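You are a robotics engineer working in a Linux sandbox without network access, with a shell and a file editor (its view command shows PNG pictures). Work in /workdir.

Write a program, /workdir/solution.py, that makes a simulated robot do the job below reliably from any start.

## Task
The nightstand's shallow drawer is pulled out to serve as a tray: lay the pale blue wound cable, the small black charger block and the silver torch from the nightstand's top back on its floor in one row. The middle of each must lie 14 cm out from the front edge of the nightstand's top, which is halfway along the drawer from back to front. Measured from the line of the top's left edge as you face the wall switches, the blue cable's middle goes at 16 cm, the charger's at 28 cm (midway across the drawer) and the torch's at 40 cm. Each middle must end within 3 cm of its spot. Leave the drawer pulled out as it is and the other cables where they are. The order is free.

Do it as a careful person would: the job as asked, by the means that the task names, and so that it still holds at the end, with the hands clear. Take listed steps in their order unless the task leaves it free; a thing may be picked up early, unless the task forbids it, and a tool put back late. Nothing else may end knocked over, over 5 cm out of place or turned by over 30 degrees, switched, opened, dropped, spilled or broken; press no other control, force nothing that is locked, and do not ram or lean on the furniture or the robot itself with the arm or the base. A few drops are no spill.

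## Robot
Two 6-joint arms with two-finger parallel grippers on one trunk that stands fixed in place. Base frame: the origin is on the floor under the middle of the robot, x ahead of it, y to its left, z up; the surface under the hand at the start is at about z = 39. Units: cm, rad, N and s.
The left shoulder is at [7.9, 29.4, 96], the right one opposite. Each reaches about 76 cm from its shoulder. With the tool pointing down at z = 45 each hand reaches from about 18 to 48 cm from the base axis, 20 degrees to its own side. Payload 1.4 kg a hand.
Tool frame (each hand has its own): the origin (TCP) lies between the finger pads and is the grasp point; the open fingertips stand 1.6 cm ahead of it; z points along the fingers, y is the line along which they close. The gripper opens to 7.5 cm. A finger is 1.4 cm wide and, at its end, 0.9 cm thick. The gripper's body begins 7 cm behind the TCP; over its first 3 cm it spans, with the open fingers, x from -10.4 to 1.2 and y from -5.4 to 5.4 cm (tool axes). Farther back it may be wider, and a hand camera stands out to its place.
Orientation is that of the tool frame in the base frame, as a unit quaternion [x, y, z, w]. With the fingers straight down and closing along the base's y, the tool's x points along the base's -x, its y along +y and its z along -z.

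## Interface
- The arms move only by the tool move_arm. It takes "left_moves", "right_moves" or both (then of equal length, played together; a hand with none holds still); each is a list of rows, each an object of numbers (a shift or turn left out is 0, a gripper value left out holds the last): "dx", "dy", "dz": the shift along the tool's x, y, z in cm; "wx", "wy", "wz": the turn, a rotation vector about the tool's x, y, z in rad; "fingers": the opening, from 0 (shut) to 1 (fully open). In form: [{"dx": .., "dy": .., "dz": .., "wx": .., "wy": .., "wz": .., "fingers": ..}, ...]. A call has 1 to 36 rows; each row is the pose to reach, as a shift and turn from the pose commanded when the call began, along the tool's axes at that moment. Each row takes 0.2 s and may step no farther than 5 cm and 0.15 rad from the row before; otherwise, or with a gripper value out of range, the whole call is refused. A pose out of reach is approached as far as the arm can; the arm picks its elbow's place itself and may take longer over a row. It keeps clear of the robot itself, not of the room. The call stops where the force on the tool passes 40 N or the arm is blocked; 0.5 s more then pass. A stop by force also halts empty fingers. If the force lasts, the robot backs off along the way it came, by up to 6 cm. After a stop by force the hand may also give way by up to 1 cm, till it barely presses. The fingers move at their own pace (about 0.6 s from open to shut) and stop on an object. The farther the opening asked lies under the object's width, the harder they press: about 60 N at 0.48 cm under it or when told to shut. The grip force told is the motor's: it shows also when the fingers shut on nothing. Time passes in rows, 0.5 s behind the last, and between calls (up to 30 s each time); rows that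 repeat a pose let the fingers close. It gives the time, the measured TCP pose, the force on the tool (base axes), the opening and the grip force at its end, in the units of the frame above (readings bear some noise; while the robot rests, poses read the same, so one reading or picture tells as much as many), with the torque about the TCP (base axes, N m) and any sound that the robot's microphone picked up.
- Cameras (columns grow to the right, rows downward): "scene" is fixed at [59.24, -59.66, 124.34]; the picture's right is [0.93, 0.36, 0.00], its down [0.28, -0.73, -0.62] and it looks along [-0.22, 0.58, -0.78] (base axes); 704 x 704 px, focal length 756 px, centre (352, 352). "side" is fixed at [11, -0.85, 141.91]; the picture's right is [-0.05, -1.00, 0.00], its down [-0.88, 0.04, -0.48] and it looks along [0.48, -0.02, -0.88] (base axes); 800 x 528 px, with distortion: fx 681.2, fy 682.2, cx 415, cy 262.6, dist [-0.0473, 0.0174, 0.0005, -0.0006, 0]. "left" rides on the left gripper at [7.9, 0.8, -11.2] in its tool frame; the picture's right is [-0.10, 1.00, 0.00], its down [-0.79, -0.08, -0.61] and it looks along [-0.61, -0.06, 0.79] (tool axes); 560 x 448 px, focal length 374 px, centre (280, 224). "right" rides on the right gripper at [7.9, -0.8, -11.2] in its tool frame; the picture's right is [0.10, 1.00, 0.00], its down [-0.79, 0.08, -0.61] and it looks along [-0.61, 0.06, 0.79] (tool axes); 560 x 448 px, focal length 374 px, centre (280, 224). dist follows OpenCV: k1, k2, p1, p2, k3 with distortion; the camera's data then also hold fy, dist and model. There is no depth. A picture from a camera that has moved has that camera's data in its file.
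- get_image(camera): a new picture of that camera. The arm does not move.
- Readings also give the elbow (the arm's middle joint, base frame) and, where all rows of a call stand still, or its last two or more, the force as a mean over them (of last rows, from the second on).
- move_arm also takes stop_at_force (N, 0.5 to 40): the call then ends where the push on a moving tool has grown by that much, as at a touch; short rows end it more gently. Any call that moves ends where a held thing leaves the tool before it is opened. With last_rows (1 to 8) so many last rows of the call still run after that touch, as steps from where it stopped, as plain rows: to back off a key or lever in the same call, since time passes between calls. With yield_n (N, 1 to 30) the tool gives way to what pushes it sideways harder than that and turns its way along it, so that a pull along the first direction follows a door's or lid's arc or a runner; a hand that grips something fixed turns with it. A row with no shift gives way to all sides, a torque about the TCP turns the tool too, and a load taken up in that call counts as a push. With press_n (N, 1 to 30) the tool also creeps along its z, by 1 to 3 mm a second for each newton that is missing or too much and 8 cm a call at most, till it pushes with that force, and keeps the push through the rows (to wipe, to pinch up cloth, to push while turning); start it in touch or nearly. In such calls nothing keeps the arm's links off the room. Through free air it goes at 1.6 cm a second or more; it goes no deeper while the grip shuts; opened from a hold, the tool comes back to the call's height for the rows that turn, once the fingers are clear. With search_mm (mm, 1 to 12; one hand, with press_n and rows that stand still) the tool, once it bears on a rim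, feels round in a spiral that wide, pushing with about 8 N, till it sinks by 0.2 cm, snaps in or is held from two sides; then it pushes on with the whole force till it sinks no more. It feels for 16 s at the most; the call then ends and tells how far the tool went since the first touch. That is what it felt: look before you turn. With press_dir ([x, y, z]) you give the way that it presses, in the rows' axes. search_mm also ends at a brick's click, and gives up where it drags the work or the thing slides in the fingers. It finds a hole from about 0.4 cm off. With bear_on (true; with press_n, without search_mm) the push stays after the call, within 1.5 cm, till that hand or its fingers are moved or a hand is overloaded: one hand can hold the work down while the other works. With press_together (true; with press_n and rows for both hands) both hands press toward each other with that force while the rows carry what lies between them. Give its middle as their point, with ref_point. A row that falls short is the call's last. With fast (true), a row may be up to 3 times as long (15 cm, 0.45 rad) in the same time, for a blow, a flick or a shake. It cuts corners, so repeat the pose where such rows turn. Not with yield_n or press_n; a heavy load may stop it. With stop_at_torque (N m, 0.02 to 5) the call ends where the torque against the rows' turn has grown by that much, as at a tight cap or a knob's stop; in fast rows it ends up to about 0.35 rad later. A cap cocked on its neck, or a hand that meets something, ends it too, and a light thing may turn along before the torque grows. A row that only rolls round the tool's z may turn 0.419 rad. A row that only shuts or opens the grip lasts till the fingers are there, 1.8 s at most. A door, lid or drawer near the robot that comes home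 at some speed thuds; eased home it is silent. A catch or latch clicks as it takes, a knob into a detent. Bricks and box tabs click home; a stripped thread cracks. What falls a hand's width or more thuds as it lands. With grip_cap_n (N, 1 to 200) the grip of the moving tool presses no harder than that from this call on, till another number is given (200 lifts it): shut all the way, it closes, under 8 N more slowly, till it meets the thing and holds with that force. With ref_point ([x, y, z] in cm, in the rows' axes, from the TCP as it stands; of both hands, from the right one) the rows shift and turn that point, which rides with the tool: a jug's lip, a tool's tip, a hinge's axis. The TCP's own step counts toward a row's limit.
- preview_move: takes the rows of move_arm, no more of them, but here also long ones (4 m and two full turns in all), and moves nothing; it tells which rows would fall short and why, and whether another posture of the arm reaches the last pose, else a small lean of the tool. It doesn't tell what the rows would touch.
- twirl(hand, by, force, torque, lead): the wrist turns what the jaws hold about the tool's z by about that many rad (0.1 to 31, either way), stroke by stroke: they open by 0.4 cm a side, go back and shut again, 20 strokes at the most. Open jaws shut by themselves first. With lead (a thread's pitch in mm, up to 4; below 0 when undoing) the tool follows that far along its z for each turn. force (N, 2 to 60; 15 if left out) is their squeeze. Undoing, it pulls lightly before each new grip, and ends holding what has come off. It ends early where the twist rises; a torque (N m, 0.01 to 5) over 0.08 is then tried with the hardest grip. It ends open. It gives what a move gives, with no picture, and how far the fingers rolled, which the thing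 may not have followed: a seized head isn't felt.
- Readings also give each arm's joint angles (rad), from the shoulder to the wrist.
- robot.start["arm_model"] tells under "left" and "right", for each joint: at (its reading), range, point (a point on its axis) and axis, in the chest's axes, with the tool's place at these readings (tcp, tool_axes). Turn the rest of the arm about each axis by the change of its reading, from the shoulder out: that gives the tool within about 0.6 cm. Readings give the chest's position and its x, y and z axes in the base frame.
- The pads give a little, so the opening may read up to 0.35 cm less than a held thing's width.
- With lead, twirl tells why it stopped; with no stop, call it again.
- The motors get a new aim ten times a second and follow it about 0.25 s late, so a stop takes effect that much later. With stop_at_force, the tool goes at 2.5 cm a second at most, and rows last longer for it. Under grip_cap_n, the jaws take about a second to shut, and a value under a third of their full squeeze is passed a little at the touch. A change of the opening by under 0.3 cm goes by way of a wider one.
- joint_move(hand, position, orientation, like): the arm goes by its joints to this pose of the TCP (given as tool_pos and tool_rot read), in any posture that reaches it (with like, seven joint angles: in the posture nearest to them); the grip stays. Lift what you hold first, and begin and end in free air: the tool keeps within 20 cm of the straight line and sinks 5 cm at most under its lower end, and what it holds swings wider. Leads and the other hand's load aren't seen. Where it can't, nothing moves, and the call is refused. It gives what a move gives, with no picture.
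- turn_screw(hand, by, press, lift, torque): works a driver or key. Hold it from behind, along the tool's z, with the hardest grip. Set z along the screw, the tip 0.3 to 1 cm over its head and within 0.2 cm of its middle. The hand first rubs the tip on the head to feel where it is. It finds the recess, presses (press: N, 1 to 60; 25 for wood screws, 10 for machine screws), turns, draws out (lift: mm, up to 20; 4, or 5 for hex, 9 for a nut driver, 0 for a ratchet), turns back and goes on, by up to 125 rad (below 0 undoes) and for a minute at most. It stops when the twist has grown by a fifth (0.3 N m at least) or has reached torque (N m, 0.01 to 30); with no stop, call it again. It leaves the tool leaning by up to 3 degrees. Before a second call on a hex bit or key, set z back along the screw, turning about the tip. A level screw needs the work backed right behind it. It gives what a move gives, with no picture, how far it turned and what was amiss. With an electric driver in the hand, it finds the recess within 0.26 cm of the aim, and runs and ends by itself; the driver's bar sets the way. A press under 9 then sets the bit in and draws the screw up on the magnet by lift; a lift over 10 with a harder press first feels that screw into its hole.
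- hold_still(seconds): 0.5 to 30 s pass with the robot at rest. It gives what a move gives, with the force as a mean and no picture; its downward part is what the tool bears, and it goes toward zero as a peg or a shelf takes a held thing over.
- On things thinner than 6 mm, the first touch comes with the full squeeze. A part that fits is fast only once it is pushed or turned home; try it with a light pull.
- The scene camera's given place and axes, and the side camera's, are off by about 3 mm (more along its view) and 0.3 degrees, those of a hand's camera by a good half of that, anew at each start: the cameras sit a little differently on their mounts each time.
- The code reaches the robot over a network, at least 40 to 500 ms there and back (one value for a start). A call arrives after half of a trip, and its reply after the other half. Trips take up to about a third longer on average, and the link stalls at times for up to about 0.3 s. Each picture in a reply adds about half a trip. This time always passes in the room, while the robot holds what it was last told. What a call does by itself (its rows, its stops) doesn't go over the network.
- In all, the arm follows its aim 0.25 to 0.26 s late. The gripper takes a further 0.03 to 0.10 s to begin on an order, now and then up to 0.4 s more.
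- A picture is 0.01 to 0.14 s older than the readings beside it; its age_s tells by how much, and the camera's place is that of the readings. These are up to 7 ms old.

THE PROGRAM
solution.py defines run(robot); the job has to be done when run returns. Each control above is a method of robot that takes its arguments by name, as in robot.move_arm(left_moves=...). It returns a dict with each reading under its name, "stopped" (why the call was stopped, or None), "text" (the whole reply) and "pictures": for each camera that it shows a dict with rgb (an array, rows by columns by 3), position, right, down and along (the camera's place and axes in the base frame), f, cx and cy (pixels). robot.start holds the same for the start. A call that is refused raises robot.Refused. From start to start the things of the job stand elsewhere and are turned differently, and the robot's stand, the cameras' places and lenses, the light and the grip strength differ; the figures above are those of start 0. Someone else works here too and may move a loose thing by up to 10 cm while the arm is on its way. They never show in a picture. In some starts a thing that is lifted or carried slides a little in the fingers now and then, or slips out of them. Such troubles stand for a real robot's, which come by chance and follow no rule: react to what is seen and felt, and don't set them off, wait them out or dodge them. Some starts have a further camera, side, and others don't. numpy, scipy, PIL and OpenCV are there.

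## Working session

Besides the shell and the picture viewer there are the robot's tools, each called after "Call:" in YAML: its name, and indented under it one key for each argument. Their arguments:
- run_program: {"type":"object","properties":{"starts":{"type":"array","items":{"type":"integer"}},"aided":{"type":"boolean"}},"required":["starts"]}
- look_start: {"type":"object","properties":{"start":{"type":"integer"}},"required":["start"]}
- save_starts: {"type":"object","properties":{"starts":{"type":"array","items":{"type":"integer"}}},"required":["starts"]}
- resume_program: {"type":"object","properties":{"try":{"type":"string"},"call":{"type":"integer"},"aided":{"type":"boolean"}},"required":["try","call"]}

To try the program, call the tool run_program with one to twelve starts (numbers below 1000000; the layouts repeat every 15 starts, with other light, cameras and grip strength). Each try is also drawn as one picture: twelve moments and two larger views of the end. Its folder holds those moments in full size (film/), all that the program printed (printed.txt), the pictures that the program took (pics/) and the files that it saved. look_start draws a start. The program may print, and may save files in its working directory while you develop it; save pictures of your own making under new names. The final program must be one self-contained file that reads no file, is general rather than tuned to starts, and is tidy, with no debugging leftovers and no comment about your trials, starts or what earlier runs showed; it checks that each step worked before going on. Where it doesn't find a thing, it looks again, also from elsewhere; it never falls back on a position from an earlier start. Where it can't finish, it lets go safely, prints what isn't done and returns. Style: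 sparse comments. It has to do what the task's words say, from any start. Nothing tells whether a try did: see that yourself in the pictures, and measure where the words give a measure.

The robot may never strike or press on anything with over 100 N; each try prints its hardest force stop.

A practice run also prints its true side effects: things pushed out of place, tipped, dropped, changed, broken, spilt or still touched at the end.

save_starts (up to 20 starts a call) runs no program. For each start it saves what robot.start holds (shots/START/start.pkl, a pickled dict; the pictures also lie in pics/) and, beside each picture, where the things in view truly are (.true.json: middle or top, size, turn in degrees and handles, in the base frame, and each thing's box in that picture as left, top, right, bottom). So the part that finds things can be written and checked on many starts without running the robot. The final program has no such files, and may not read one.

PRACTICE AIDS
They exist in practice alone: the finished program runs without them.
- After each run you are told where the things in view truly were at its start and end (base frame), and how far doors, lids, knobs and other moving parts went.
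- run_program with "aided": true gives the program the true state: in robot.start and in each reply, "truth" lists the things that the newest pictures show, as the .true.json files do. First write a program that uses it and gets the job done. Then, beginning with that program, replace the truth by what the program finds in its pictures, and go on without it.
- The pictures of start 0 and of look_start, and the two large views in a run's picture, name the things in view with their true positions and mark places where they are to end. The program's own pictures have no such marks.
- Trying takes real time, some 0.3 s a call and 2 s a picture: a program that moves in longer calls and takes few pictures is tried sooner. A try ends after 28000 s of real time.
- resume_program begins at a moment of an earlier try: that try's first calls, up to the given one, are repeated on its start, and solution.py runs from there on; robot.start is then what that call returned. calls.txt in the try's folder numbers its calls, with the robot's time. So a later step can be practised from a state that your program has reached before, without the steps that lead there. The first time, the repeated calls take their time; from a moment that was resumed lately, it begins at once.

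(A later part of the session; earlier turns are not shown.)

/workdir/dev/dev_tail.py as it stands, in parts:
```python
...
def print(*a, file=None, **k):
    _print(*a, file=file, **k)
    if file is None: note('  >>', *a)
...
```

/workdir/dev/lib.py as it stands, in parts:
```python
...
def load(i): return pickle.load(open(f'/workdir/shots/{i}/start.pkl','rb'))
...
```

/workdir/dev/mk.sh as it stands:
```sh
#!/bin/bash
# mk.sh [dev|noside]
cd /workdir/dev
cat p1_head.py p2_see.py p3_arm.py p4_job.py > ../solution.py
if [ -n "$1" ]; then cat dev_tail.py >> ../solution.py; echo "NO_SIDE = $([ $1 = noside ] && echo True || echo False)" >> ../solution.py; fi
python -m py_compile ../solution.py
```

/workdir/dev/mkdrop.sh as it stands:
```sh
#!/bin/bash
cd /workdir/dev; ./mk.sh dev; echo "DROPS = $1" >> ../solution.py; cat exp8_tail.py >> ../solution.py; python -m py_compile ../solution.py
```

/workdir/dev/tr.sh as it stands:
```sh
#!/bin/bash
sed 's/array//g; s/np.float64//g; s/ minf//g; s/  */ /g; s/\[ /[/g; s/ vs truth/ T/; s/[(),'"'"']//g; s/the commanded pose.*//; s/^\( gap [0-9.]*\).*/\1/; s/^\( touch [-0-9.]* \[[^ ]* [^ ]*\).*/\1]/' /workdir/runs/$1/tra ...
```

```bash
cd /workdir/dev; grep -h "DROP\|LANDED" /workdir/runs/050*/trace.txt | paste - - | cut -c1-150; for r in 61201 61202; do echo == $r; ./tr.sh 050_start$r | sed -n '/DROP/,$p' | sed 's/survey\(T*\) torch[^c]*cable/s\1 cable/; s/ D \[.*//' | cut -c1-250; done
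```

```text
  DROP cable at -2.0	  LANDED cable [-4.1  3.7 39.9] -25.0 176 [38.6, 41.2]
  DROP charger at -4.9	  LANDED charger [-7.6 -0.3 40.1] -106.0 90 [39.0, 41.3]
  DROP cable at -2.2	  LANDED cable [ 4.5 -2.3 39.9] 30.0 10 [38.3, 41.5]
  DROP charger at -3.7	  LANDED charger [-0.6  1.7 40.1] -105.0 90 [39.0, 41.3]
  DROP charger at -3.6	  LANDED charger [-4.   2.8 40.1] -116.0 90 [39.0, 41.3]
  DROP cable at -2.1	  LANDED cable [ 3.2 17.5 39.9] -146.0 176 [38.6, 41.2]
  DROP charger at -5.8	  LANDED charger [-4.3  0.6 40.1] -103.0 90 [39.0, 41.3]
  DROP cable at -4.2	  LANDED cable [-4.7 12.6 39.9] -67.0 10 [38.3, 41.5]
  DROP cable at -3.0	  LANDED cable [-12.3  -4.2  39.9] -159.0 10 [38.3, 41.5]
  DROP charger at -5.7	  LANDED charger [-5.6  2.6 40.1] -133.0 90 [39.0, 41.3]
  DROP charger at -3.0	  LANDED charger [-3.3  3.1 40.1] -115.0 90 [39.0, 41.3]
  DROP cable at -3.4	  LANDED cable [ 3.  16.5 39.9] -117.0 10 [38.3, 41.5]
  DROP charger at -4.7	  LANDED charger [-4.1  3.8 40.1] -125.0 90 [39.0, 41.3]
  DROP cable at -3.0	  LANDED cable [-22.3  -0.8  39.9] 166.0 176 [38.6, 41.2]
  DROP cable at -3.7	  LANDED cable [-3.8 12.2 39.9] -164.0 10 [38.3, 41.5]
  DROP charger at -3.3	  LANDED charger [-1.2  1.6 41.9] -145.0 180 [39.0, 44.8]
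== 61201
 DROP cable at -2.0
#18 s cable [41.9 4. ]168 m12.2 e0.8/-167 charg [51.7 7.3]-1 e0.3/-1
 LANDED cable [-4.1 3.7 39.9] -25.0 176 [38.6 41.2]
 plan cable l [41.1 3.2 41.3 5.5 44.  -8. ] 7.5 [32.7 11.2 41.3 55.5] 11
 plan charger l [50.3 7.3 54.  -0.8 16.  0. ] 6.8 [31.7 1.  41.  -40.8] 1 #19 sight [1.1 -2. ] 3 0.1 T [1.1 -1.8] 2; #20 sight [-0.4 -0.1] -1 0.3 T [0.7 -1.9] 1; touch 0.21 [0.2 -0.2]; gap 3.5; carry 3.5 z 57; carry 3.5 z 60; carry 3.5 z 60; gap 5.93
 DROP charger at -4.9
#22 s cable [41.9 3.6]163 m12.4 e0.7/-170 charg [39.2 0.1]-20 m6.4 e0.4/-4
 LANDED charger [-7.6 -0.3 40.1] -106.0 90 [39.0 41.3]
 plan cable l [41.3 2.6 41.3 10.  44.  -8. ] 7.5 [32.9 11.4 41.3 60. ] 30
 plan charger r [37.3 0.4 41.2 0.3 36.  4. ] 7.5 [31.5 -1.5 41.2 50.3] 12 #23 sight [0.4 -0.5] -1 -0.5 T [0.4 -0.1] -4; #24 sight [0.1 -0.1] 1 -0.5 T [0.5 -0.2] -3; touch -0.42 [0.1 -0.]; gap 3.48; carry 3.48 z 43; carry 3.48 z 60; carry 3.48 z 60; c
#26 s cable [42.2 3.9]161 m12.5 e0.9/-170 charg [33.6 0.3]59 m0.8 e0.3/3
 plan cable l [41.5 3.2 41.1 -0.6 48.  -4. ] 7.5 [33.4 12.  41.1 49.4] 15 #27 sight None T None;
 >> The cable does not lie as the survey showed.
#29 s cable [42.1 3.9]162 m12.4 e1.0/-169 charg [33.4 0.4]55 m0.7 e0.5/-1
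 plan cable l [41.4 3.2 41.1 0.2 48.  -4. ] 7.5 [33.4 12.  41.1 50.2] 15 #30 sight [-0.6 -2.4] -4 1.2 T [-1.5 -1.9] -172; #31 sight [2.4 -0.6] 6 0.4 T [0.9 -2.6] -166;
 >> The left arm was stopped: stopped in row 2 left hand: the force on the tool passed its limit at 40 N the readings are from after the stop;  touch None [-0.4 0.7 1.7 -0.6 3.9 6.6];
 >> The hand met something above the cable.
#37 sT cable [42.3 2.8]-9 m13.3 e1.1/20 charg [33.5 0.4]58 m0.8 e0.4/2
 plan cable l [40.4 3.5 41.1 -8.7 44.  4. ] 7.4 [31.9 11.5 41.1 51.3] 14 #38 sight None T None;
 >> The cable does not lie as the survey showed.
#44 sT cable [42.4 2.8]-9 m13.3 e1.0/20 charg [33.5 0.5]58 m0.9 e0.5/2
 plan cable l [40.5 3.5 41.1 -9.2 44.  4. ] 7.4 [31.9 11.5 41.1 50.8] 14 #45 sight [1.  -2.9] -1 1.0 T [0.8 -3.9] 19; #46 sight [-0.1 1. ] -8 0.2 T [0.6 -2.9] 11; touch 1.53 [0.1 0.1]; gap 2.43;
 >> The left arm was stopped: stopped in row 4 left hand: the held thing left the tool;  carry 0.0 z 44;
 >> The fingers got no firm hold of the cable. gap 7.41;
#52 sT cable [42.9 5. ]-3 m12.4 e1.0/19 charg [33.6 0.4]57 m0.9 e0.4/1
 plan cable l [40.8 5.5 41.3 -3.  44.  8. ] 7.4 [31.7 11.4 41.3 47. ] 15 #53 sight None T None;
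 >> The cable does not lie as the survey showed.
#59 sT cable [42.9 4.9]-1 m12.4 e1.1/21 charg [33.5 0.5]55 m0.9 e0.5/-1
 plan cable l [40.9 5.3 41.1 -1.2 44.  4. ] 7.4 [31.9 11.5 41.1 48.8] 14 #60 sight [0.6 -1.9] -15 0.5 T [0.3 -2.9] 5; #61 sight [0.3 0.2] 2 0.0 T [0.5 -2.8] 8;
 >> The left arm was stopped: stopped in row 2 left hand: the force on the tool passed its limit at 40 N the readings are from after the stop; 
 >> The hand met something above the cable.
#67 sT cable [42.9 4.9]-3 m12.4 e1.0/19 charg [33.6 0.4]57 m0.9 e0.4/1
 plan cable l [40.8 5.5 41.3 -3.4 44.  8. ] 7.4 [31.7 11.4 41.3 46.6] 25 #68 sight [1.  -2.8] 1 0.7 T [0.8 -3.8] 20; #69 sight [-0.1 1.2] -6 -0.2 T [0.5 -2.6] 13;
 >> The left arm was stopped: stopped in row 2 left hand: the force on the tool passed its limit at 40 N the readings are from after the stop; 
 >> The hand met something above the cable.
#75 sT cable [42.9 4.9]-2 m12.4 e1.0/20 charg [33.5 0.4]57 m0.9 e0.5/1
 plan cable l [43.  5.6 42.8 -90.  8.  24. ] 0.0 [38.1 9.  42.8 -90. ] 32 carry 0.0 z 49; #76 sight None T None; carry 0.0 z 46; touch -0.11 [-0.8 0.7]; carry 0.0 z 42; carry 0.0 z 42;
 DRAG done True [1.1 -0.8 0.6 -0.4 1.7 2.2] carry 0.0 z 63;
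#78 s cable [39.3 7.1]-7 m8.2 e1.1/19 charg [33.5 0.4]57 m0.9 e0.5/1
 plan cable l [37.7 7.7 41.3 -7.  28.  4. ] 7.4 [31.5 11.  41.3 53. ] 4 #79 sight None T None;
 >> The cable does not lie as the survey showed.
#81 s cable [39.2 7. ]-5 m8.1 e1.2/21 charg [33.6 0.4]59 m0.9 e0.4/3
 plan cable l [37.7 7.6 41.3 -4.6 28.  4. ] 7.4 [31.6 11.  41.3 55.4] 4 #82 sight [1.2 -2.6] 0 0.3 T [0.8 -3.7] 21; #83 sight [-0.5 -0.1] 0 0.2 T [0.3 -3.8] 21; touch 0.71 [0. -0.2]; gap 2.56; carry 1.47 z 45;
 >> The fingers got no firm hold of the cable.
 >> The left arm was stopped: stopped in row 1 left hand: the held thing left the tool;  gap 7.39;
#89 sT cable [38.8 8.4]-22 m7.1 e1.1/20 charg [33.6 0.4]57 m0.9 e0.4/1
 plan cable l [37.4 9.4 41.2 -21.8 32.  4. ] 7.4 [31.4 11.1 41.2 48.2] 5 #90 sight None T None;
 >> The cable does not lie as the survey showed.
#96 sT cable [38.8 8.3]-23 m7.1 e1.1/19 charg [33.6 0.3]57 m0.9 e0.4/1
 plan cable l [37.4 9.3 41.2 -22.8 32.  4. ] 7.4 [31.5 10.9 41.2 57.2] 5 #97 sight [1.8 -2.2] 2 0.7 T [1.4 -3.2] 21; #98 sight [0.1 -0.3] -3 0.1 T [1.5 -3.5] 18; touch 2.46 [-1.1 0.9];
 >> The hand met something above the cable.
#104 sT cable [38.8 8.4]-22 m7.0 e1.1/20 charg [33.6 0.5]57 m0.9 e0.5/1
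 plan cable l [37.1 9.2 41.3 -4.4 24.  4. ] 7.5 [31.4 10.7 41.3 55.6] 9 #105 sight [1.4 -2.6] 1 0.1 T [0.6 -3.3] 21; #106 sight [-0.6 -0.1] 0 0.1 T [0.1 -3.4] 21; touch 0.49 [0.3 -0.3]; gap 3.03; carry 3.03 z 44; carry 3.03 z 60; carry 3.03 z 61; car
#108 s cable [33.7 12.6]69 m1.1 e0.7/15 charg [33.6 0.4]60 m0.8 e0.5/4
 >> Done: the torch lies 0.4 cm from its spot.
 >> Done: the cable lies 1.1 cm from its spot.
 >> Done: the charger lies 0.8 cm from its spot.

== 61202
 DROP cable at -2.2
#22 s cable None charg [51.9 11.8]-5 e0.3/-5
 LANDED cable [4.5 -2.3 39.9] 30.0 10 [38.3 41.5]
 plan charger l [50.6 11.9 54.  -4.9 12.  0. ] 6.8 [32.  5.5 41.  -34.9] 1 #23 sight [0.2 -0.3] 2 -0.2 T [0.5 -0.5] -3; #24 sight [-0.1 -0.1] 1 -0.2 T [0.4 -0.6] -2; touch -0.16 [0.2 -0.1]; gap 3.49; carry 3.49 z 56; carry 3.49 z 60; carry 3.49 z 60;
 DROP charger at -3.7
#26 s cable None charg None
 LANDED charger [-0.6 1.7 40.1] -105.0 90 [39.0 41.3]
#32 sT cable [50.7 0.7]118 m23.7 e1.9/88 charg [46.9 6.1]-16 m13.9 e0.5/-1
 plan cable None
 plan charger l [46.  6.6 42.7 -90.  16.  40. ] 0.0 [40.  6.1 42.7 -90. ] 38 carry 0.0 z 49; #33 sight [1.6 -0.1] -6 -0.0 T [1.8 0.3] -7; carry 0.0 z 46; touch 1.1 [-0.2 0.3]; carry 0.0 z 44; carry 0.0 z 43;
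 DRAG done True [0.7 -0.1 0.4 -0.4 0.2 1.7] carry 0.0 z 63;
#35 s cable None charg [39.8 7.7]-17 m7.3 e0.3/7
 plan charger l [38.1 8.2 41.  -16.6 32.  0. ] 6.8 [32.2 6.2 41.  -56.6] 3 #36 sight [1.  -0.7] -8 -0.5 T [1.3 -0.8] -1; #37 sight [-0.3 -0.1] -1 -0.3 T [1.  -0.9] -2; touch 0.15 [0.1 -0.1]; gap 3.47; carry 3.47 z 44; carry 3.47 z 61; carry 3.47 z 60
#39 s cable None charg [33.3 5.3]-57 m0.6 e0.3/-3
#45 sT cable [50.8 0.7]120 m23.8 e1.9/90 charg [33.4 5.4]-55 m0.7 e0.3/-1
 plan cable None
#51 sT cable [50.9 0.5]119 m24.0 e2.0/89 charg [33.5 5.3]-56 m0.7 e0.4/-2
 plan cable None
#57 sT cable [50.8 0.8]118 m23.7 e1.9/88 charg [33.5 5.4]-55 m0.8 e0.3/-1
 plan cable None
#63 sT cable [50.8 0.7]118 m23.8 e1.9/88 charg [33.4 5.4]-56 m0.7 e0.3/-2
 >> Done: the torch lies 0.4 cm from its spot.
 >> Not done: the cable lies 23.8 cm from its spot.
 >> Done: the charger lies 0.7 cm from its spot.
```

```bash
cd /workdir/dev; mkdir -p old/v4a; cp p?_*.py old/v4a/; ./mkdrop.sh 'dict(torch=(-10, 1))'
```

```text
(no output)
```

Call:
run_program:
  starts: [50023,61201,61200,61206,61209,61213]
  aided: true

```text
start 50023: the program ran to its end; ended at 267 s after 160 calls; force stops 0; side effects: torch was dropped, not set down; picture: runs/051_start50023/film.png
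truly, at the start (base frame, cm): charger middle [56.7, 2.0, 53.1], turned -90.0 degrees; nightstand drawer top [38.0, -5.0, 39.0], turned -90.0 degrees; torch middle [69.0, -25.8, 54.2], turned 0.0 degrees; wound cable middle [55.1, 14.6, 52.9], turned -180.0 degrees; wound cable middle [60.4, -12.1, 53.4], turned -139.0 degrees; small plug middle [61.8, -4.7, 52.3], turned 123.0 degrees; nightstand drawer middle [40.0, -5.0, 41.9], slid to 30.0 (shut 0.0, open 30.0); nightstand drawer ring middle [20.8, -5.0, 43.5], turned to 0.0 degrees (shut 0.0, open 100.0); wound cable middle [46.8, -22.9, 40.1], turned -90.0 degrees; wide plug middle [73.3, -18.2, 52.4], turned -171.0 degrees; handset middle [36.4, -62.7, 60.6], turned -90.0 degrees
truly, at the end (base frame, cm): charger middle [38.0, -4.7, 40.1], turned -142.0 degrees; nightstand drawer top [38.0, -5.0, 39.0], turned -90.0 degrees; torch middle [38.5, -16.7, 40.8], turned -172.0 degrees; wound cable middle [38.1, 7.0, 39.9], turned 158.0 degrees; handset cord middle [12.2, -68.3, 55.9]; star key middle [32.3, -68.4, 58.5], slid to -0.0 (shut 0.0, open 0.2); zero key middle [32.3, -70.6, 58.5], slid to -0.0 (shut 0.0, open 0.2); hash key middle [32.3, -72.8, 58.5], slid to -0.0 (shut 0.0, open 0.2); handset middle [36.4, -62.7, 60.6], turned -90.0 degrees; seven key middle [34.7, -68.4, 58.5], slid to -0.0 (shut 0.0, open 0.2); eight key middle [34.7, -70.6, 58.5], slid to -0.0 (shut 0.0, open 0.2); nine key middle [34.7, -72.8, 58.5], slid to -0.0 (shut 0.0, open 0.2)
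truly, parts that move: nightstand drawer slides from 0 (shut) to 300 (open) mm: 300 at the start, 299.8 to 300 on the way, 299.8 at the end; nightstand drawer ring turns from 0 (shut) to 100 (open) degrees: 0 at the start, 0 to 0 on the way, 0 at the end; star key slides from 0 (shut) to 2 (open) mm: -0 at the start, -0 to -0 on the way, -0 at the end; zero key slides from 0 (shut) to 2 (open) mm: -0 at the start, -0 to -0 on the way, -0 at the end; hash key slides from 0 (shut) to 2 (open) mm: -0 at the start, -0 to -0 on the way, -0 at the end; seven key slides from 0 (shut) to 2 (open) mm: -0 at the start, -0 to -0 on the way, -0 at the end; eight key slides from 0 (shut) to 2 (open) mm: -0 at the start, -0 to -0 on the way, -0 at the end; nine key slides from 0 (shut) to 2 (open) mm: -0 at the start, -0 to -0 on the way, -0 at the end
Done: the torch lies 0.6 cm from its spot.
Done: the cable lies 0.1 cm from its spot.
Done: the charger lies 0.4 cm from its spot.

start 61201: the program ran to its end; ended at 422 s after 228 calls; force stops 0; side effects: hank was pushed out of place; picture: runs/051_start61201/film.png
truly, at the start (base frame, cm): charger middle [51.7, 7.0, 53.1], turned -90.0 degrees; nightstand drawer top [33.0, 0.0, 39.0], turned -90.0 degrees; torch middle [63.4, -23.1, 54.2], turned 0.0 degrees; wound cable middle [50.1, 16.4, 52.9], turned 13.0 degrees; wound cable middle [55.4, -7.1, 53.4], turned -139.0 degrees; small plug middle [56.8, 0.4, 52.3], turned 123.0 degrees; wound cable middle [41.8, -17.9, 40.1], turned -90.0 degrees; nightstand drawer middle [35.0, 0.0, 41.9], slid to 30.0 (shut 0.0, open 30.0); wide plug middle [68.3, -13.2, 52.4], turned -171.0 degrees; nightstand drawer ring middle [15.8, 0.0, 43.5], turned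 to 0.0 degrees (shut 0.0, open 100.0)
truly, at the end (base frame, cm): charger middle [33.3, 1.0, 40.1], turned -132.0 degrees; nightstand drawer top [33.0, 0.0, 39.0], turned -90.0 degrees; torch middle [32.7, -11.9, 40.9], turned 28.0 degrees; wound cable middle [32.7, 13.6, 39.9], turned 99.0 degrees; handset cord middle [7.2, -63.3, 55.9]; star key middle [27.3, -63.4, 58.5], slid to -0.0 (shut 0.0, open 0.2); zero key middle [27.3, -65.6, 58.5], slid to -0.0 (shut 0.0, open 0.2); hash key middle [27.3, -67.8, 58.5], slid to -0.0 (shut 0.0, open 0.2); seven key middle [29.7, -63.4, 58.5], slid to -0.0 (shut 0.0, open 0.2); eight key middle [29.7, -65.6, 58.5], slid to -0.0 (shut 0.0, open 0.2); handset middle [31.4, -57.7, 60.6], turned -90.0 degrees; four key middle [32.1, -63.4, 58.5], slid to -0.0 (shut 0.0, open 0.2); telephone middle [31.5, -62.5, 57.1], turned -90.0 degrees; one key middle [34.5, -63.4, 58.5], slid to -0.0 (shut 0.0, open 0.2)
truly, parts that move: nightstand drawer slides from 0 (shut) to 300 (open) mm: 300 at the start, 300 to 300 on the way, 300 at the end; nightstand drawer ring turns from 0 (shut) to 100 (open) degrees: 0 at the start, 0 to 0 on the way, 0 at the end; star key slides from 0 (shut) to 2 (open) mm: -0 at the start, -0 to -0 on the way, -0 at the end; zero key slides from 0 (shut) to 2 (open) mm: -0 at the start, -0 to -0 on the way, -0 at the end; seven key slides from 0 (shut) to 2 (open) mm: -0 at the start, -0 to -0 on the way, -0 at the end; eight key slides from 0 (shut) to 2 (open) mm: -0 at the start, -0 to -0 on the way, -0 at the end; four key slides from 0 (shut) to 2 (open) mm: -0 at the start, -0 to -0 on the way, -0 at the end; one key slides from 0 (shut) to 2 (open) mm: -0 at the start, -0 to -0 on the way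, -0 at the end
The fingers got no firm hold of the cable.
The fingers got no firm hold of the cable.
The left arm was stopped: stopped in row 1 (left hand): the held thing left the tool; the commanded pose is now the measured one
Done: the torch lies 0.1 cm from its spot.
Done: the cable lies 1.6 cm from its spot.
Done: the charger lies 1.4 cm from its spot.

start 61200: the program ran to its end; ended at 278 s after 167 calls; force stops 0; side effects: hank was pushed out of place; picture: runs/051_start61200/film.png
truly, at the start (base frame, cm): charger middle [51.7, 2.0, 53.1], turned -90.0 degrees; nightstand drawer top [33.0, -5.0, 39.0], turned -90.0 degrees; torch middle [64.0, -24.7, 54.2], turned 0.0 degrees; wound cable middle [53.5, 9.7, 52.9], turned -86.0 degrees; wound cable middle [55.4, -12.1, 53.4], turned -139.0 degrees; small plug middle [56.8, -4.6, 52.3], turned 123.0 degrees; wound cable middle [41.8, -22.9, 40.1], turned -90.0 degrees; wide plug middle [68.3, -18.2, 52.4], turned -171.0 degrees; nightstand drawer middle [35.0, -5.0, 41.9], slid to 30.0 (shut 0.0, open 30.0); handset middle [31.4, -62.7, 60.6], turned -90.0 degrees; telephone line middle [61.9, -52.9, 54.4]; nightstand drawer ring middle [15.8, -5.0, 43.5], turned to 0.0 degrees (shut 0.0, open 100.0)
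truly, at the end (base frame, cm): charger middle [33.5, -4.0, 40.1], turned -171.0 degrees; nightstand drawer top [33.0, -5.0, 39.0], turned -90.0 degrees; torch middle [31.9, -16.9, 40.6], turned -164.0 degrees; wound cable middle [33.5, 7.3, 39.9], turned -36.0 degrees; handset cord middle [7.2, -68.3, 55.9]; star key middle [27.3, -68.4, 58.5], slid to -0.0 (shut 0.0, open 0.2); zero key middle [27.3, -70.6, 58.5], slid to -0.0 (shut 0.0, open 0.2); hash key middle [27.3, -72.8, 58.5], slid to -0.0 (shut 0.0, open 0.2); handset middle [31.4, -62.7, 60.6], turned -90.0 degrees; seven key middle [29.7, -68.4, 58.5], slid to -0.0 (shut 0.0, open 0.2); eight key middle [29.7, -70.6, 58.5], slid to -0.0 (shut 0.0, open 0.2); nine key middle [29.7, -72.8, 58.5], slid to -0.0 (shut 0.0, open 0.2); four key middle [32.1, -68.4, 58.5], slid to -0.0 (shut 0.0, open 0.2); five key middle [32.1, -70.6, 58.5], slid to -0.0 (shut 0.0, open 0.2); telephone middle [31.5, -67.5, 57.1], turned -90.0 degrees; six key middle [32.1, -72.8, 58.5], slid to -0.0 (shut 0.0, open 0.2)
truly, parts that move: nightstand drawer slides from 0 (shut) to 300 (open) mm: 300 at the start, 299.5 to 300 on the way, 299.5 at the end; nightstand drawer ring turns from 0 (shut) to 100 (open) degrees: 0 at the start, 0 to 0 on the way, 0 at the end; star key slides from 0 (shut) to 2 (open) mm: -0 at the start, -0 to -0 on the way, -0 at the end; zero key slides from 0 (shut) to 2 (open) mm: -0 at the start, -0 to -0 on the way, -0 at the end; hash key slides from 0 (shut) to 2 (open) mm: -0 at the start, -0 to -0 on the way, -0 at the end; seven key slides from 0 (shut) to 2 (open) mm: -0 at the start, -0 to -0 on the way, -0 at the end; eight key slides from 0 (shut) to 2 (open) mm: -0 at the start, -0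 to -0 on the way, -0 at the end; nine key slides from 0 (shut) to 2 (open) mm: -0 at the start, -0 to -0 on the way, -0 at the end
The torch does not lie as the survey showed.
Done: the torch lies 1.1 cm from its spot.
Done: the cable lies 0.5 cm from its spot.
Done: the charger lies 1.3 cm from its spot.

start 61206: the program ran to its end; ended at 258 s after 156 calls; force stops 0; side effects: none; picture: runs/051_start61206/film.png
truly, at the start (base frame, cm): charger middle [56.7, 2.0, 53.1], turned -90.0 degrees; nightstand drawer top [38.0, -5.0, 39.0], turned -90.0 degrees; torch middle [67.4, -30.6, 54.2], turned 0.0 degrees; wound cable middle [58.7, 12.4, 52.9], turned 166.0 degrees; small plug middle [61.8, -4.7, 52.3], turned 123.0 degrees; nightstand drawer middle [40.0, -5.0, 41.9], slid to 30.0 (shut 0.0, open 30.0); wound cable middle [60.4, -12.1, 53.4], turned -139.0 degrees; wound cable middle [46.8, -22.9, 40.1], turned -90.0 degrees; handset middle [36.4, -62.7, 60.6], turned -90.0 degrees
truly, at the end (base frame, cm): charger middle [37.8, -4.5, 40.1], turned -150.0 degrees; nightstand drawer top [38.0, -5.0, 39.0], turned -90.0 degrees; torch middle [36.9, -15.9, 41.1], turned 24.0 degrees; wound cable middle [37.6, 7.8, 39.9], turned -121.0 degrees; handset cord middle [12.2, -68.3, 55.9]; star key middle [32.3, -68.4, 58.5], slid to -0.0 (shut 0.0, open 0.2); zero key middle [32.3, -70.6, 58.5], slid to -0.0 (shut 0.0, open 0.2); hash key middle [32.3, -72.8, 58.5], slid to -0.0 (shut 0.0, open 0.2); handset middle [36.4, -62.7, 60.6], turned -90.0 degrees; seven key middle [34.7, -68.4, 58.5], slid to -0.0 (shut 0.0, open 0.2); eight key middle [34.7, -70.6, 58.5], slid to -0.0 (shut 0.0, open 0.2); nine key middle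 [34.7, -72.8, 58.5], slid to -0.0 (shut 0.0, open 0.2)
truly, parts that move: nightstand drawer slides from 0 (shut) to 300 (open) mm: 300 at the start, 299.8 to 300 on the way, 299.9 at the end; star key slides from 0 (shut) to 2 (open) mm: -0 at the start, -0 to -0 on the way, -0 at the end; zero key slides from 0 (shut) to 2 (open) mm: -0 at the start, -0 to -0 on the way, -0 at the end; hash key slides from 0 (shut) to 2 (open) mm: -0 at the start, -0 to -0 on the way, -0 at the end; seven key slides from 0 (shut) to 2 (open) mm: -0 at the start, -0 to -0 on the way, -0 at the end; eight key slides from 0 (shut) to 2 (open) mm: -0 at the start, -0 to -0 on the way, -0 at the end; nine key slides from 0 (shut) to 2 (open) mm: -0 at the start, -0 to -0 on the way, -0 at the end; one key slides from 0 (shut) to 2 (open) mm: -0 at the start, -0 to -0 on the way, -0 at the end
Done: the torch lies 1.4 cm from its spot.
Done: the cable lies 0.7 cm from its spot.
Done: the charger lies 0.9 cm from its spot.

start 61209: the program ran to its end; ended at 243 s after 162 calls; force stops 0; side effects: hank was pushed out of place; picture: runs/051_start61209/film.png
truly, at the start (base frame, cm): charger middle [56.7, 12.0, 53.1], turned -90.0 degrees; nightstand drawer top [38.0, 5.0, 39.0], turned -90.0 degrees; torch middle [62.3, -11.5, 54.2], turned 0.0 degrees; wound cable middle [58.7, 20.9, 52.9], turned 130.0 degrees; small plug middle [61.8, 5.3, 52.3], turned 123.0 degrees; wound cable middle [60.4, -2.1, 53.4], turned -139.0 degrees; wound cable middle [46.8, -12.9, 40.1], turned -90.0 degrees; handset middle [36.4, -52.7, 60.6], turned -90.0 degrees
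truly, at the end (base frame, cm): charger middle [38.1, 5.3, 40.1], turned -142.0 degrees; nightstand drawer top [38.0, 5.0, 39.0], turned -90.0 degrees; torch middle [37.9, -6.4, 40.7], turned -163.0 degrees; wound cable middle [37.8, 17.6, 39.9], turned -125.0 degrees; handset cord middle [12.2, -58.3, 55.9]; hash key middle [32.3, -62.8, 58.5], slid to -0.0 (shut 0.0, open 0.2); zero key middle [32.3, -60.6, 58.5], slid to -0.0 (shut 0.0, open 0.2); star key middle [32.3, -58.4, 58.5], slid to -0.0 (shut 0.0, open 0.2); nine key middle [34.7, -62.8, 58.5], slid to -0.0 (shut 0.0, open 0.2); eight key middle [34.7, -60.6, 58.5], slid to -0.0 (shut 0.0, open 0.2); seven key middle [34.7, -58.4, 58.5], slid to -0.0 (shut 0.0, open 0.2)
truly, parts that move: hash key slides from 0 (shut) to 2 (open) mm: -0 at the start, -0 to -0 on the way, -0 at the end; zero key slides from 0 (shut) to 2 (open) mm: -0 at the start, -0 to -0 on the way, -0 at the end; star key slides from 0 (shut) to 2 (open) mm: -0 at the start, -0 to -0 on the way, -0 at the end; nine key slides from 0 (shut) to 2 (open) mm: -0 at the start, -0 to -0 on the way, -0 at the end; eight key slides from 0 (shut) to 2 (open) mm: -0 at the start, -0 to -0 on the way, -0 at the end; seven key slides from 0 (shut) to 2 (open) mm: -0 at the start, -0 to -0 on the way, -0 at the end; nightstand drawer slides from 0 (shut) to 300 (open) mm: 300 at the start, 300 to 300 on the way, 300 at the end
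Done: the torch lies 0.9 cm from its spot.
Done: the cable lies 0.4 cm from its spot.
Done: the charger lies 0.4 cm from its spot.

start 61213: the program ran to its end; ended at 278 s after 161 calls; force stops 0; side effects: hank was pushed out of place; picture: runs/051_start61213/film.png
truly, at the start (base frame, cm): charger middle [56.7, 2.0, 53.1], turned -90.0 degrees; nightstand drawer top [38.0, -5.0, 39.0], turned -90.0 degrees; torch middle [69.0, -25.8, 54.2], turned 0.0 degrees; wound cable middle [55.1, 14.6, 52.9], turned -180.0 degrees; wound cable middle [60.4, -12.1, 53.4], turned -139.0 degrees; small plug middle [61.8, -4.7, 52.3], turned 123.0 degrees; nightstand drawer middle [40.0, -5.0, 41.9], slid to 30.0 (shut 0.0, open 30.0); wound cable middle [46.8, -22.9, 40.1], turned -90.0 degrees
truly, at the end (base frame, cm): charger middle [38.0, -4.4, 40.1], turned -148.0 degrees; nightstand drawer top [38.0, -5.0, 39.0], turned -90.0 degrees; torch middle [38.6, -15.7, 41.2], turned 44.0 degrees; wound cable middle [38.0, 7.8, 39.9], turned 156.0 degrees; handset cord middle [12.2, -68.3, 55.9]; star key middle [32.3, -68.4, 58.5], slid to -0.0 (shut 0.0, open 0.2); zero key middle [32.3, -70.6, 58.5], slid to -0.0 (shut 0.0, open 0.2); hash key middle [32.3, -72.8, 58.5], slid to -0.0 (shut 0.0, open 0.2); handset middle [36.4, -62.7, 60.6], turned -90.0 degrees; seven key middle [34.7, -68.4, 58.5], slid to -0.0 (shut 0.0, open 0.2); eight key middle [34.7, -70.6, 58.5], slid to -0.0 (shut 0.0, open 0.2); nine key middle [34.7, -72.8, 58.5], slid to -0.0 (shut 0.0, open 0.2)
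truly, parts that move: nightstand drawer slides from 0 (shut) to 300 (open) mm: 300 at the start, 299.6 to 300 on the way, 299.6 at the end; star key slides from 0 (shut) to 2 (open) mm: -0 at the start, -0 to -0 on the way, -0 at the end; zero key slides from 0 (shut) to 2 (open) mm: -0 at the start, -0 to -0 on the way, -0 at the end; hash key slides from 0 (shut) to 2 (open) mm: -0 at the start, -0 to -0 on the way, -0 at the end; seven key slides from 0 (shut) to 2 (open) mm: -0 at the start, -0 to -0 on the way, -0 at the end; eight key slides from 0 (shut) to 2 (open) mm: -0 at the start, -0 to -0 on the way, -0 at the end; nine key slides from 0 (shut) to 2 (open) mm: -0 at the start, -0 to -0 on the way, -0 at the end; four key slides from 0 (shut) to 2 (open) mm: -0 at the start, -0 to -0 on the way, -0 at the end
Done: the torch lies 1.3 cm from its spot.
Done: the cable lies 0.8 cm from its spot.
Done: the charger lies 1.0 cm from its spot.
```

```bash
cd /workdir/dev; grep -h "DROP\|LANDED" /workdir/runs/051*/trace.txt | paste - - | cut -c1-150; for r in 50023 61200; do echo == $r; ./tr.sh 051_start$r | grep -v "plan c" | sed 's/ cable \[.*//' | cut -c1-420; done; python - <<'EOF'
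import pickle,glob,numpy as np
for f in sorted(glob.glob('/workdir/runs/051*/log.pkl')):
    L=pickle.load(open(f,'rb')); last=None; out=[]
    for k,e in enumerate(L):
        t=e['truth']; s=str([(n,t[n]['centre'][:2],t[n]['yaw']) for n in ('dark','white') if n in t])
        if s!=last: out.append((k,s)); last=s
    print(f.split('/')[-2]); [print('   ',o) for o in out]
EOF
```

```text
  DROP torch at -6.1	  LANDED torch [ -8.7 -13.7  40.8] -124.0 108 [37.5, 44.1]
  DROP torch at -4.3	  LANDED torch [-17.2  -4.7  40.6] 157.0 143 [36.8, 44.5]
  DROP torch at -0.8	  LANDED torch [  2.1 -10.8  53.7] 6.0 72 [50.1, 57.4]
  DROP torch at -1.4	  LANDED torch [-16.3  -2.1  41.1] 72.0 36 [37.9, 44.3]
  DROP torch at -2.8	  LANDED torch [-16.5  -5.8  40.7] -159.0 108 [37.3, 44.2]
  DROP torch at 0.1	  LANDED torch [  3.4 -13.1  54.1] 17.0 2 [51.7, 56.5]
== 50023

#2 survey torch [68.7 -25.7]1 e0.3/1
 plan torch r [65.8 -25.7 53.9 0.7 44.  0. ] 6.6 [36.5 -11.4 40.9 60.7] 14 #3 sight [0.2 -0.5] 2 1.3 T [-0.1 -0.4] 3; #4 sight [0.8 -0.2] 1 1.0 T [0.7 -0.6] 4; touch 0.25 [-0.1 -0.1]; gap 2.89; carry 2.89 z 55; carry 2.89 z 59;
 DROP torch at -6.1
#6 survey torch [43.2 -18.6]-127 m5.6 e0.1/-3
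 LANDED torch [-8.7 -13.7 40.8] -124.0 108 [37.5 44.1]
 plan torch r [43.1 -19.  41.9 68.3 4.  -14. ] 7.2 [37.5 -16.9 41.9 8.3] 15 #7 sight [1.  0.1] 4 -0.1 T [0.9 0.1] 1; #8 sight [0.1 0. ] 0 -0.1 T [1.  0.1] 2; touch -0.5 [0.2 0.2]; gap 2.77; carry 2.77 z 43; carry 2.77 z 60; carry 2.77 z 61; carry 2.77 z 45; touch 0.06 [-0.2 -0.1]; gap 7.17;
#10 survey torch [38.5 -16.9]-175 m0.6 e0.2/-3
#14 survey torch [38.5 -16.9]-175 m0.5 e0.2/-3
#18 survey torch [38.6 -16.8]-175 m0.6 e0.2/-3
 >> Done: the torch lies 0.6 cm from its spot.
 >> Done: the cable lies 0.1 cm from its spot.
 >> Done: the charger lies 0.4 cm from its spot.

== 61200

#2 survey torch [63.6 -25.3]0 e0.7/0
 plan torch r [60.7 -25.3 54.  0.4 28.  0. ] 6.6 [31.5 -13.6 41.  50.4] 11 #3 sight None T None;
 >> The torch does not lie as the survey showed.
#5 survey torch [57.3 -25.9]1 e0.6/1
 plan torch r [54.4 -26.  54.  0.7 12.  0. ] 6.6 [31.2 -17.3 41.  40.7] 7 #6 sight [-0.2 0.3] -1 0.1 T [-0.5 -0.3] 0; #7 sight [0.7 0.1] 0 -0.2 T [0.2 -0.2] 0; touch -0.31 [0. -0.]; gap 2.94; carry 2.94 z 56; carry 2.94 z 60;
 DROP torch at -4.3
#9 survey torch [29.4 -10.9]153 m7.3 e0.8/-4
 LANDED torch [-17.2 -4.7 40.6] 157.0 143 [36.8 44.5]
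 plan torch r [30.4 -11.4 40.9 -26.8 0.  0. ] 6.6 [33.1 -17.1 40.9 13.2] 4 #10 sight [-0.5 0.3] 2 -0.5 T [-0.3 -0.5] -2; #11 sight [0.  0.1] -1 -0.6 T [-0.3 -0.4] -2; touch -0.37 [0.2 0.1]; gap 2.89; carry 2.89 z 43; carry 2.89 z 60; carry 2.89 z 61; carry 2.89 z 44; touch -0.17 [-0. 0.]; gap 6.57;
#13 survey torch [31.6 -17.5]-167 m1.1 e0.6/-3
#17 survey torch [31.7 -17.5]-167 m1.1 e0.6/-3
#21 survey torch [31.6 -17.5]-168 m1.1 e0.7/-4
 >> Done: the torch lies 1.1 cm from its spot.
 >> Done: the cable lies 0.5 cm from its spot.
 >> Done: the charger lies 1.3 cm from its spot.

051_start50023
    (0, '[]')
    (2, "[('dark', [46.8, -22.9], -90.0), ('white', [60.4, -12.1], -139.0)]")
    (6, "[('dark', [47.0, -23.1], -94.0), ('white', [60.4, -12.1], -139.0)]")
    (10, "[('dark', [46.6, -23.0], -104.0), ('white', [60.4, -12.1], -139.0)]")
051_start61200
    (0, '[]')
    (2, "[('dark', [41.8, -22.9], -90.0), ('white', [55.4, -12.1], -139.0)]")
    (9, "[('dark', [42.1, -23.7], -99.0), ('white', [58.7, -7.3], -156.0)]")
051_start61201
    (0, '[]')
    (2, "[('dark', [41.8, -17.9], -90.0), ('white', [55.4, -7.1], -139.0)]")
    (6, "[('dark', [41.8, -17.9], -90.0), ('white', [55.0, -2.8], 151.0)]")
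051_start61206
    (0, '[]')
    (2, "[('dark', [46.8, -22.9], -90.0), ('white', [60.4, -12.1], -139.0)]")
    (6, "[('dark', [46.8, -22.9], -90.0), ('white', [61.0, -12.5], -129.0)]")
051_start61209
    (0, '[]')
    (2, "[('dark', [46.8, -12.9], -90.0), ('white', [60.4, -2.1], -139.0)]")
    (6, "[('dark', [43.8, -14.5], -54.0), ('white', [60.4, -1.9], -139.0)]")
051_start61213
    (0, '[]')
    (2, "[('dark', [46.8, -22.9], -90.0), ('white', [60.4, -12.1], -139.0)]")
    (6, "[('dark', [46.8, -22.9], -90.0), ('white', [60.8, -8.1], 97.0)]")
```

View /workdir/runs/051_start50023/film.png

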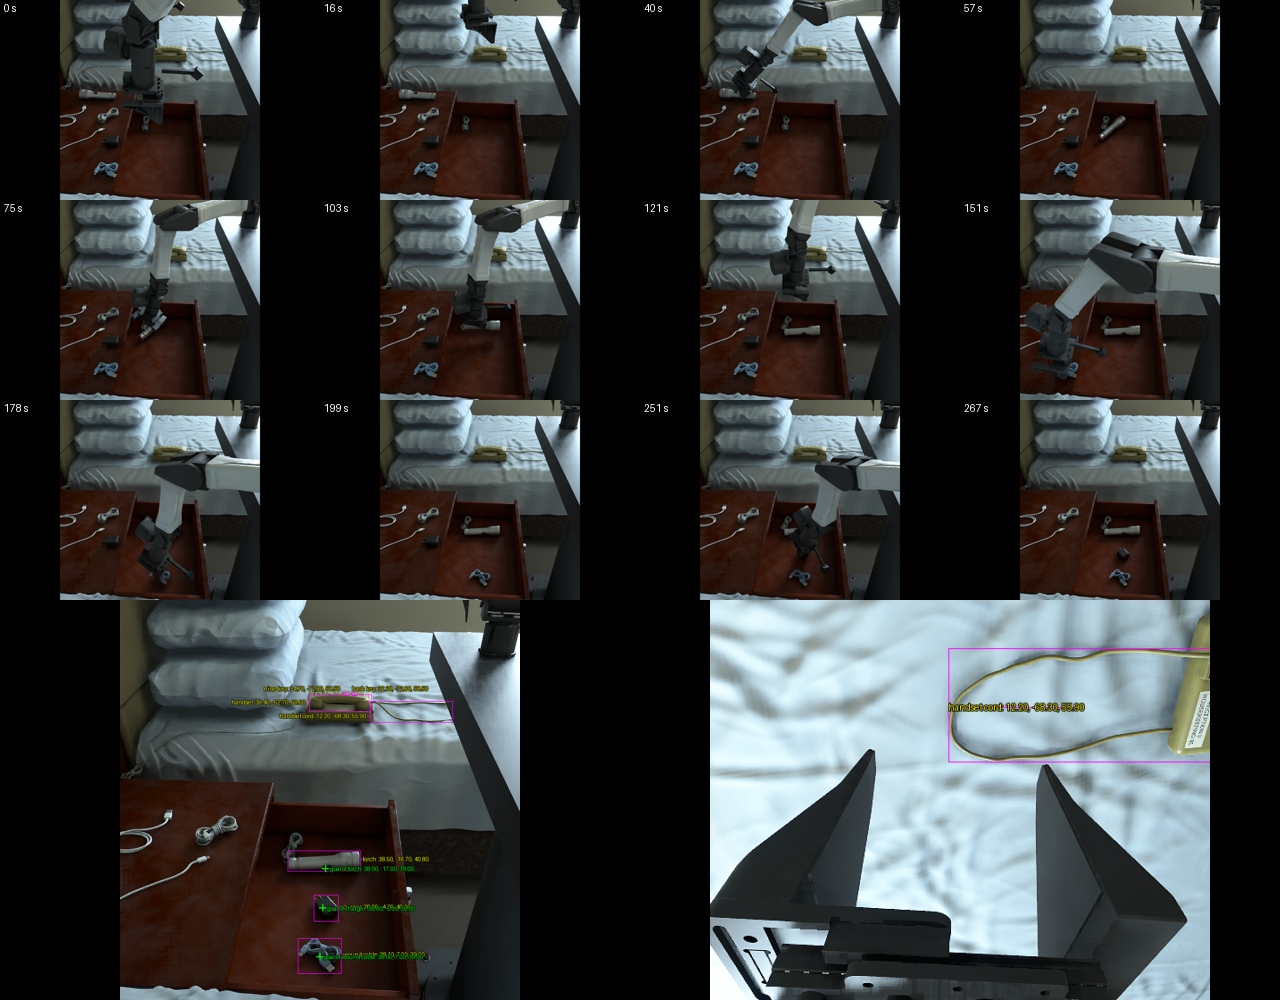

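```bash
cd /workdir/runs/051_start50023; ls; sed -n 1,30p trace.txt | cut -c1-200; sed -n 28,75p calls.txt | tr '\n' ';'; python - <<'EOF'
import pickle
L=pickle.load(open('log.pkl','rb'))
for k in (1,5,7,9): print(L[k]['truth']['torch'])
EOF
```

```text
calls.txt
film
film.png
log.pkl
pics
printed.txt
solution.py
trace.txt
#2 survey torch [ 68.7 -25.7]1 minf e0.3/1 cable [55.  14.7]-178 minf e0.1/2 charg [56.7  2.2]-1 minf e0.2/-1 D [38.0, -5.0, 39.0]
  plan torch ('r', array([ 65.8, -25.7,  53.9,   0.7,  44. ,   0. ]), 6.6, array([ 36.5, -11.4,  40.9,  60.7]), 14)
  #3 sight (array([ 0.2, -0.5]), 2, np.float64(1.3)) vs truth (array([-0.1, -0.4]), 3)
  #4 sight (array([ 0.8, -0.2]), 1, np.float64(1.0)) vs truth (array([ 0.7, -0.6]), 4)
  touch 0.25 [-0.1 -0.1  0.4 -0.4  1.1  0.3]
  gap 2.89 [ 0.1 -0.   0.2  0.2  0.3 -0.4]
   carry 2.89 z 55
   carry 2.89 z 59
  DROP torch at -6.1
#6 survey torch [ 43.2 -18.6]-127 m5.6 e0.1/-3 cable [55.  14.7]-179 minf e0.1/1 charg [56.7  2.2]-1 minf e0.2/-1 D [38.0, -5.0, 39.0]
  LANDED torch [ -8.7 -13.7  40.8] -124.0 108 [37.5, 44.1]
  plan torch ('r', array([ 43.1, -19. ,  41.9,  68.3,   4. , -14. ]), 7.2, array([ 37.5, -16.9,  41.9,   8.3]), 15)
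  #7 sight (array([1. , 0.1]), 4, np.float64(-0.1)) vs truth (array([0.9, 0.1]), 1)
  #8 sight (array([0.1, 0. ]), 0, np.float64(-0.1)) vs truth (array([1. , 0.1]), 2)
  touch -0.5 [ 0.2  0.2 -0.4  0.2  0.5 -0.5]
  gap 2.77 [ 1.2  0.1  1.1 -0.1 -0.3 -1.4]
   carry 2.77 z 43
   carry 2.77 z 60
   carry 2.77 z 61
   carry 2.77 z 45
  touch 0.06 [-0.2 -0.1  0.  -0.1  0.   0.8]
  gap 7.17 [-0.5 -0.2 -0.5  0.1 -0.6 -0.2]
#10 survey torch [ 38.5 -16.9]-175 m0.6 e0.2/-3 cable [55.  14.7]-180 minf e0.1/0 charg [56.6  2.2]-3 minf e0.2/-3 D [38.0, -5.0, 39.0]
  plan cable ('l', array([54.7, 14.3, 54.3,  0.3, 16. , -4. ]), 7.4, array([ 37.4,   6.9,  41.3, -29.7]), 1)
  plan charger ('l', array([54.8,  2.3, 54. , -2.6, 36. ,  0. ]), 6.8, array([ 36.8,  -3.4,  41. , -52.6]), 4)
  #11 sight (array([-0.1,  0.3]), -3, np.float64(0.2)) vs truth (array([-0.2,  0.4]), -2)
  #12 sight (array([ 0. , -0.1]), -1, np.float64(0.1)) vs truth (array([-0.2,  0.3]), -3)
  touch -0.31 [ 0.1 -0.  -0.2 -0.   0.3 -0.3]
  gap 3.6 [ 0.2 -0.2  0.5 -0.1  0.4 -0.2]
   carry 3.6 z 56
28 44.3 s move_arm;29 49.3 s move_arm;30 50.4 s move_arm;31 54.4 s move_arm;32 56.7 s joint_move;33 57.0 s get_image;34 57.5 s get_image;35 63.4 s joint_move;36 66.8 s move_arm;37 69.2 s move_arm;38 69.4 s get_image;39 70.9 s move_arm;40 72.5 s move_arm;41 72.7 s get_image;42 74.2 s move_arm;43 75.3 s move_arm;44 76.5 s move_arm;45 77.7 s move_arm;46 78.8 s move_arm;47 80.0 s move_arm;48 81.2 s move_arm;49 82.3 s move_arm;50 83.5 s move_arm;51 84.7 s move_arm;52 85.9 s move_arm;53 87.1 s move_arm;54 89.5 s move_arm;55 91.0 s move_arm;56 95.4 s move_arm;57 99.4 s move_arm;58 102.8 s move_arm;59 104.0 s move_arm;60 105.1 s move_arm;61 106.3 s move_arm;62 107.5 s move_arm;63 108.7 s move_arm;64 109.8 s move_arm;65 111.0 s move_arm;66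 112.2 s move_arm;67 113.4 s move_arm;68 114.5 s move_arm;69 116.9 s move_arm;70 118.1 s move_arm;71 120.9 s move_arm;72 123.2 s move_arm;73 125.6 s joint_move;74 125.8 s get_image;75 126.2 s get_image;{'name': 'torch', 'centre': [69.0, -25.8, 54.2], 'size': [16.7, 4.4, 4.4], 'yaw': 0.0, 'tilt': 0, 'foot_top_z': [52.0, 56.4], 'handles': [[66.7, -25.9, 53.8]]}
{'name': 'torch', 'centre': [43.2, -18.5, 40.8], 'size': [16.7, 4.4, 4.4], 'yaw': -124.0, 'tilt': 108, 'foot_top_z': [37.5, 44.1], 'handles': [[44.8, -16.9, 40.8]]}
{'name': 'torch', 'centre': [43.2, -18.5, 40.8], 'size': [16.7, 4.4, 4.4], 'yaw': -124.0, 'tilt': 108, 'foot_top_z': [37.5, 44.1], 'handles': [[44.8, -16.9, 40.8]]}
{'name': 'torch', 'centre': [38.5, -16.7, 40.8], 'size': [16.7, 4.4, 4.4], 'yaw': -172.0, 'tilt': 108, 'foot_top_z': [37.5, 44.1], 'handles': [[40.9, -16.9, 40.8]]}
```

```bash
cd /workdir/dev; ./mkdrop.sh 'dict(charger=(-14, -13.9), torch=(-15,-14))'
```

```text
(no output)
```

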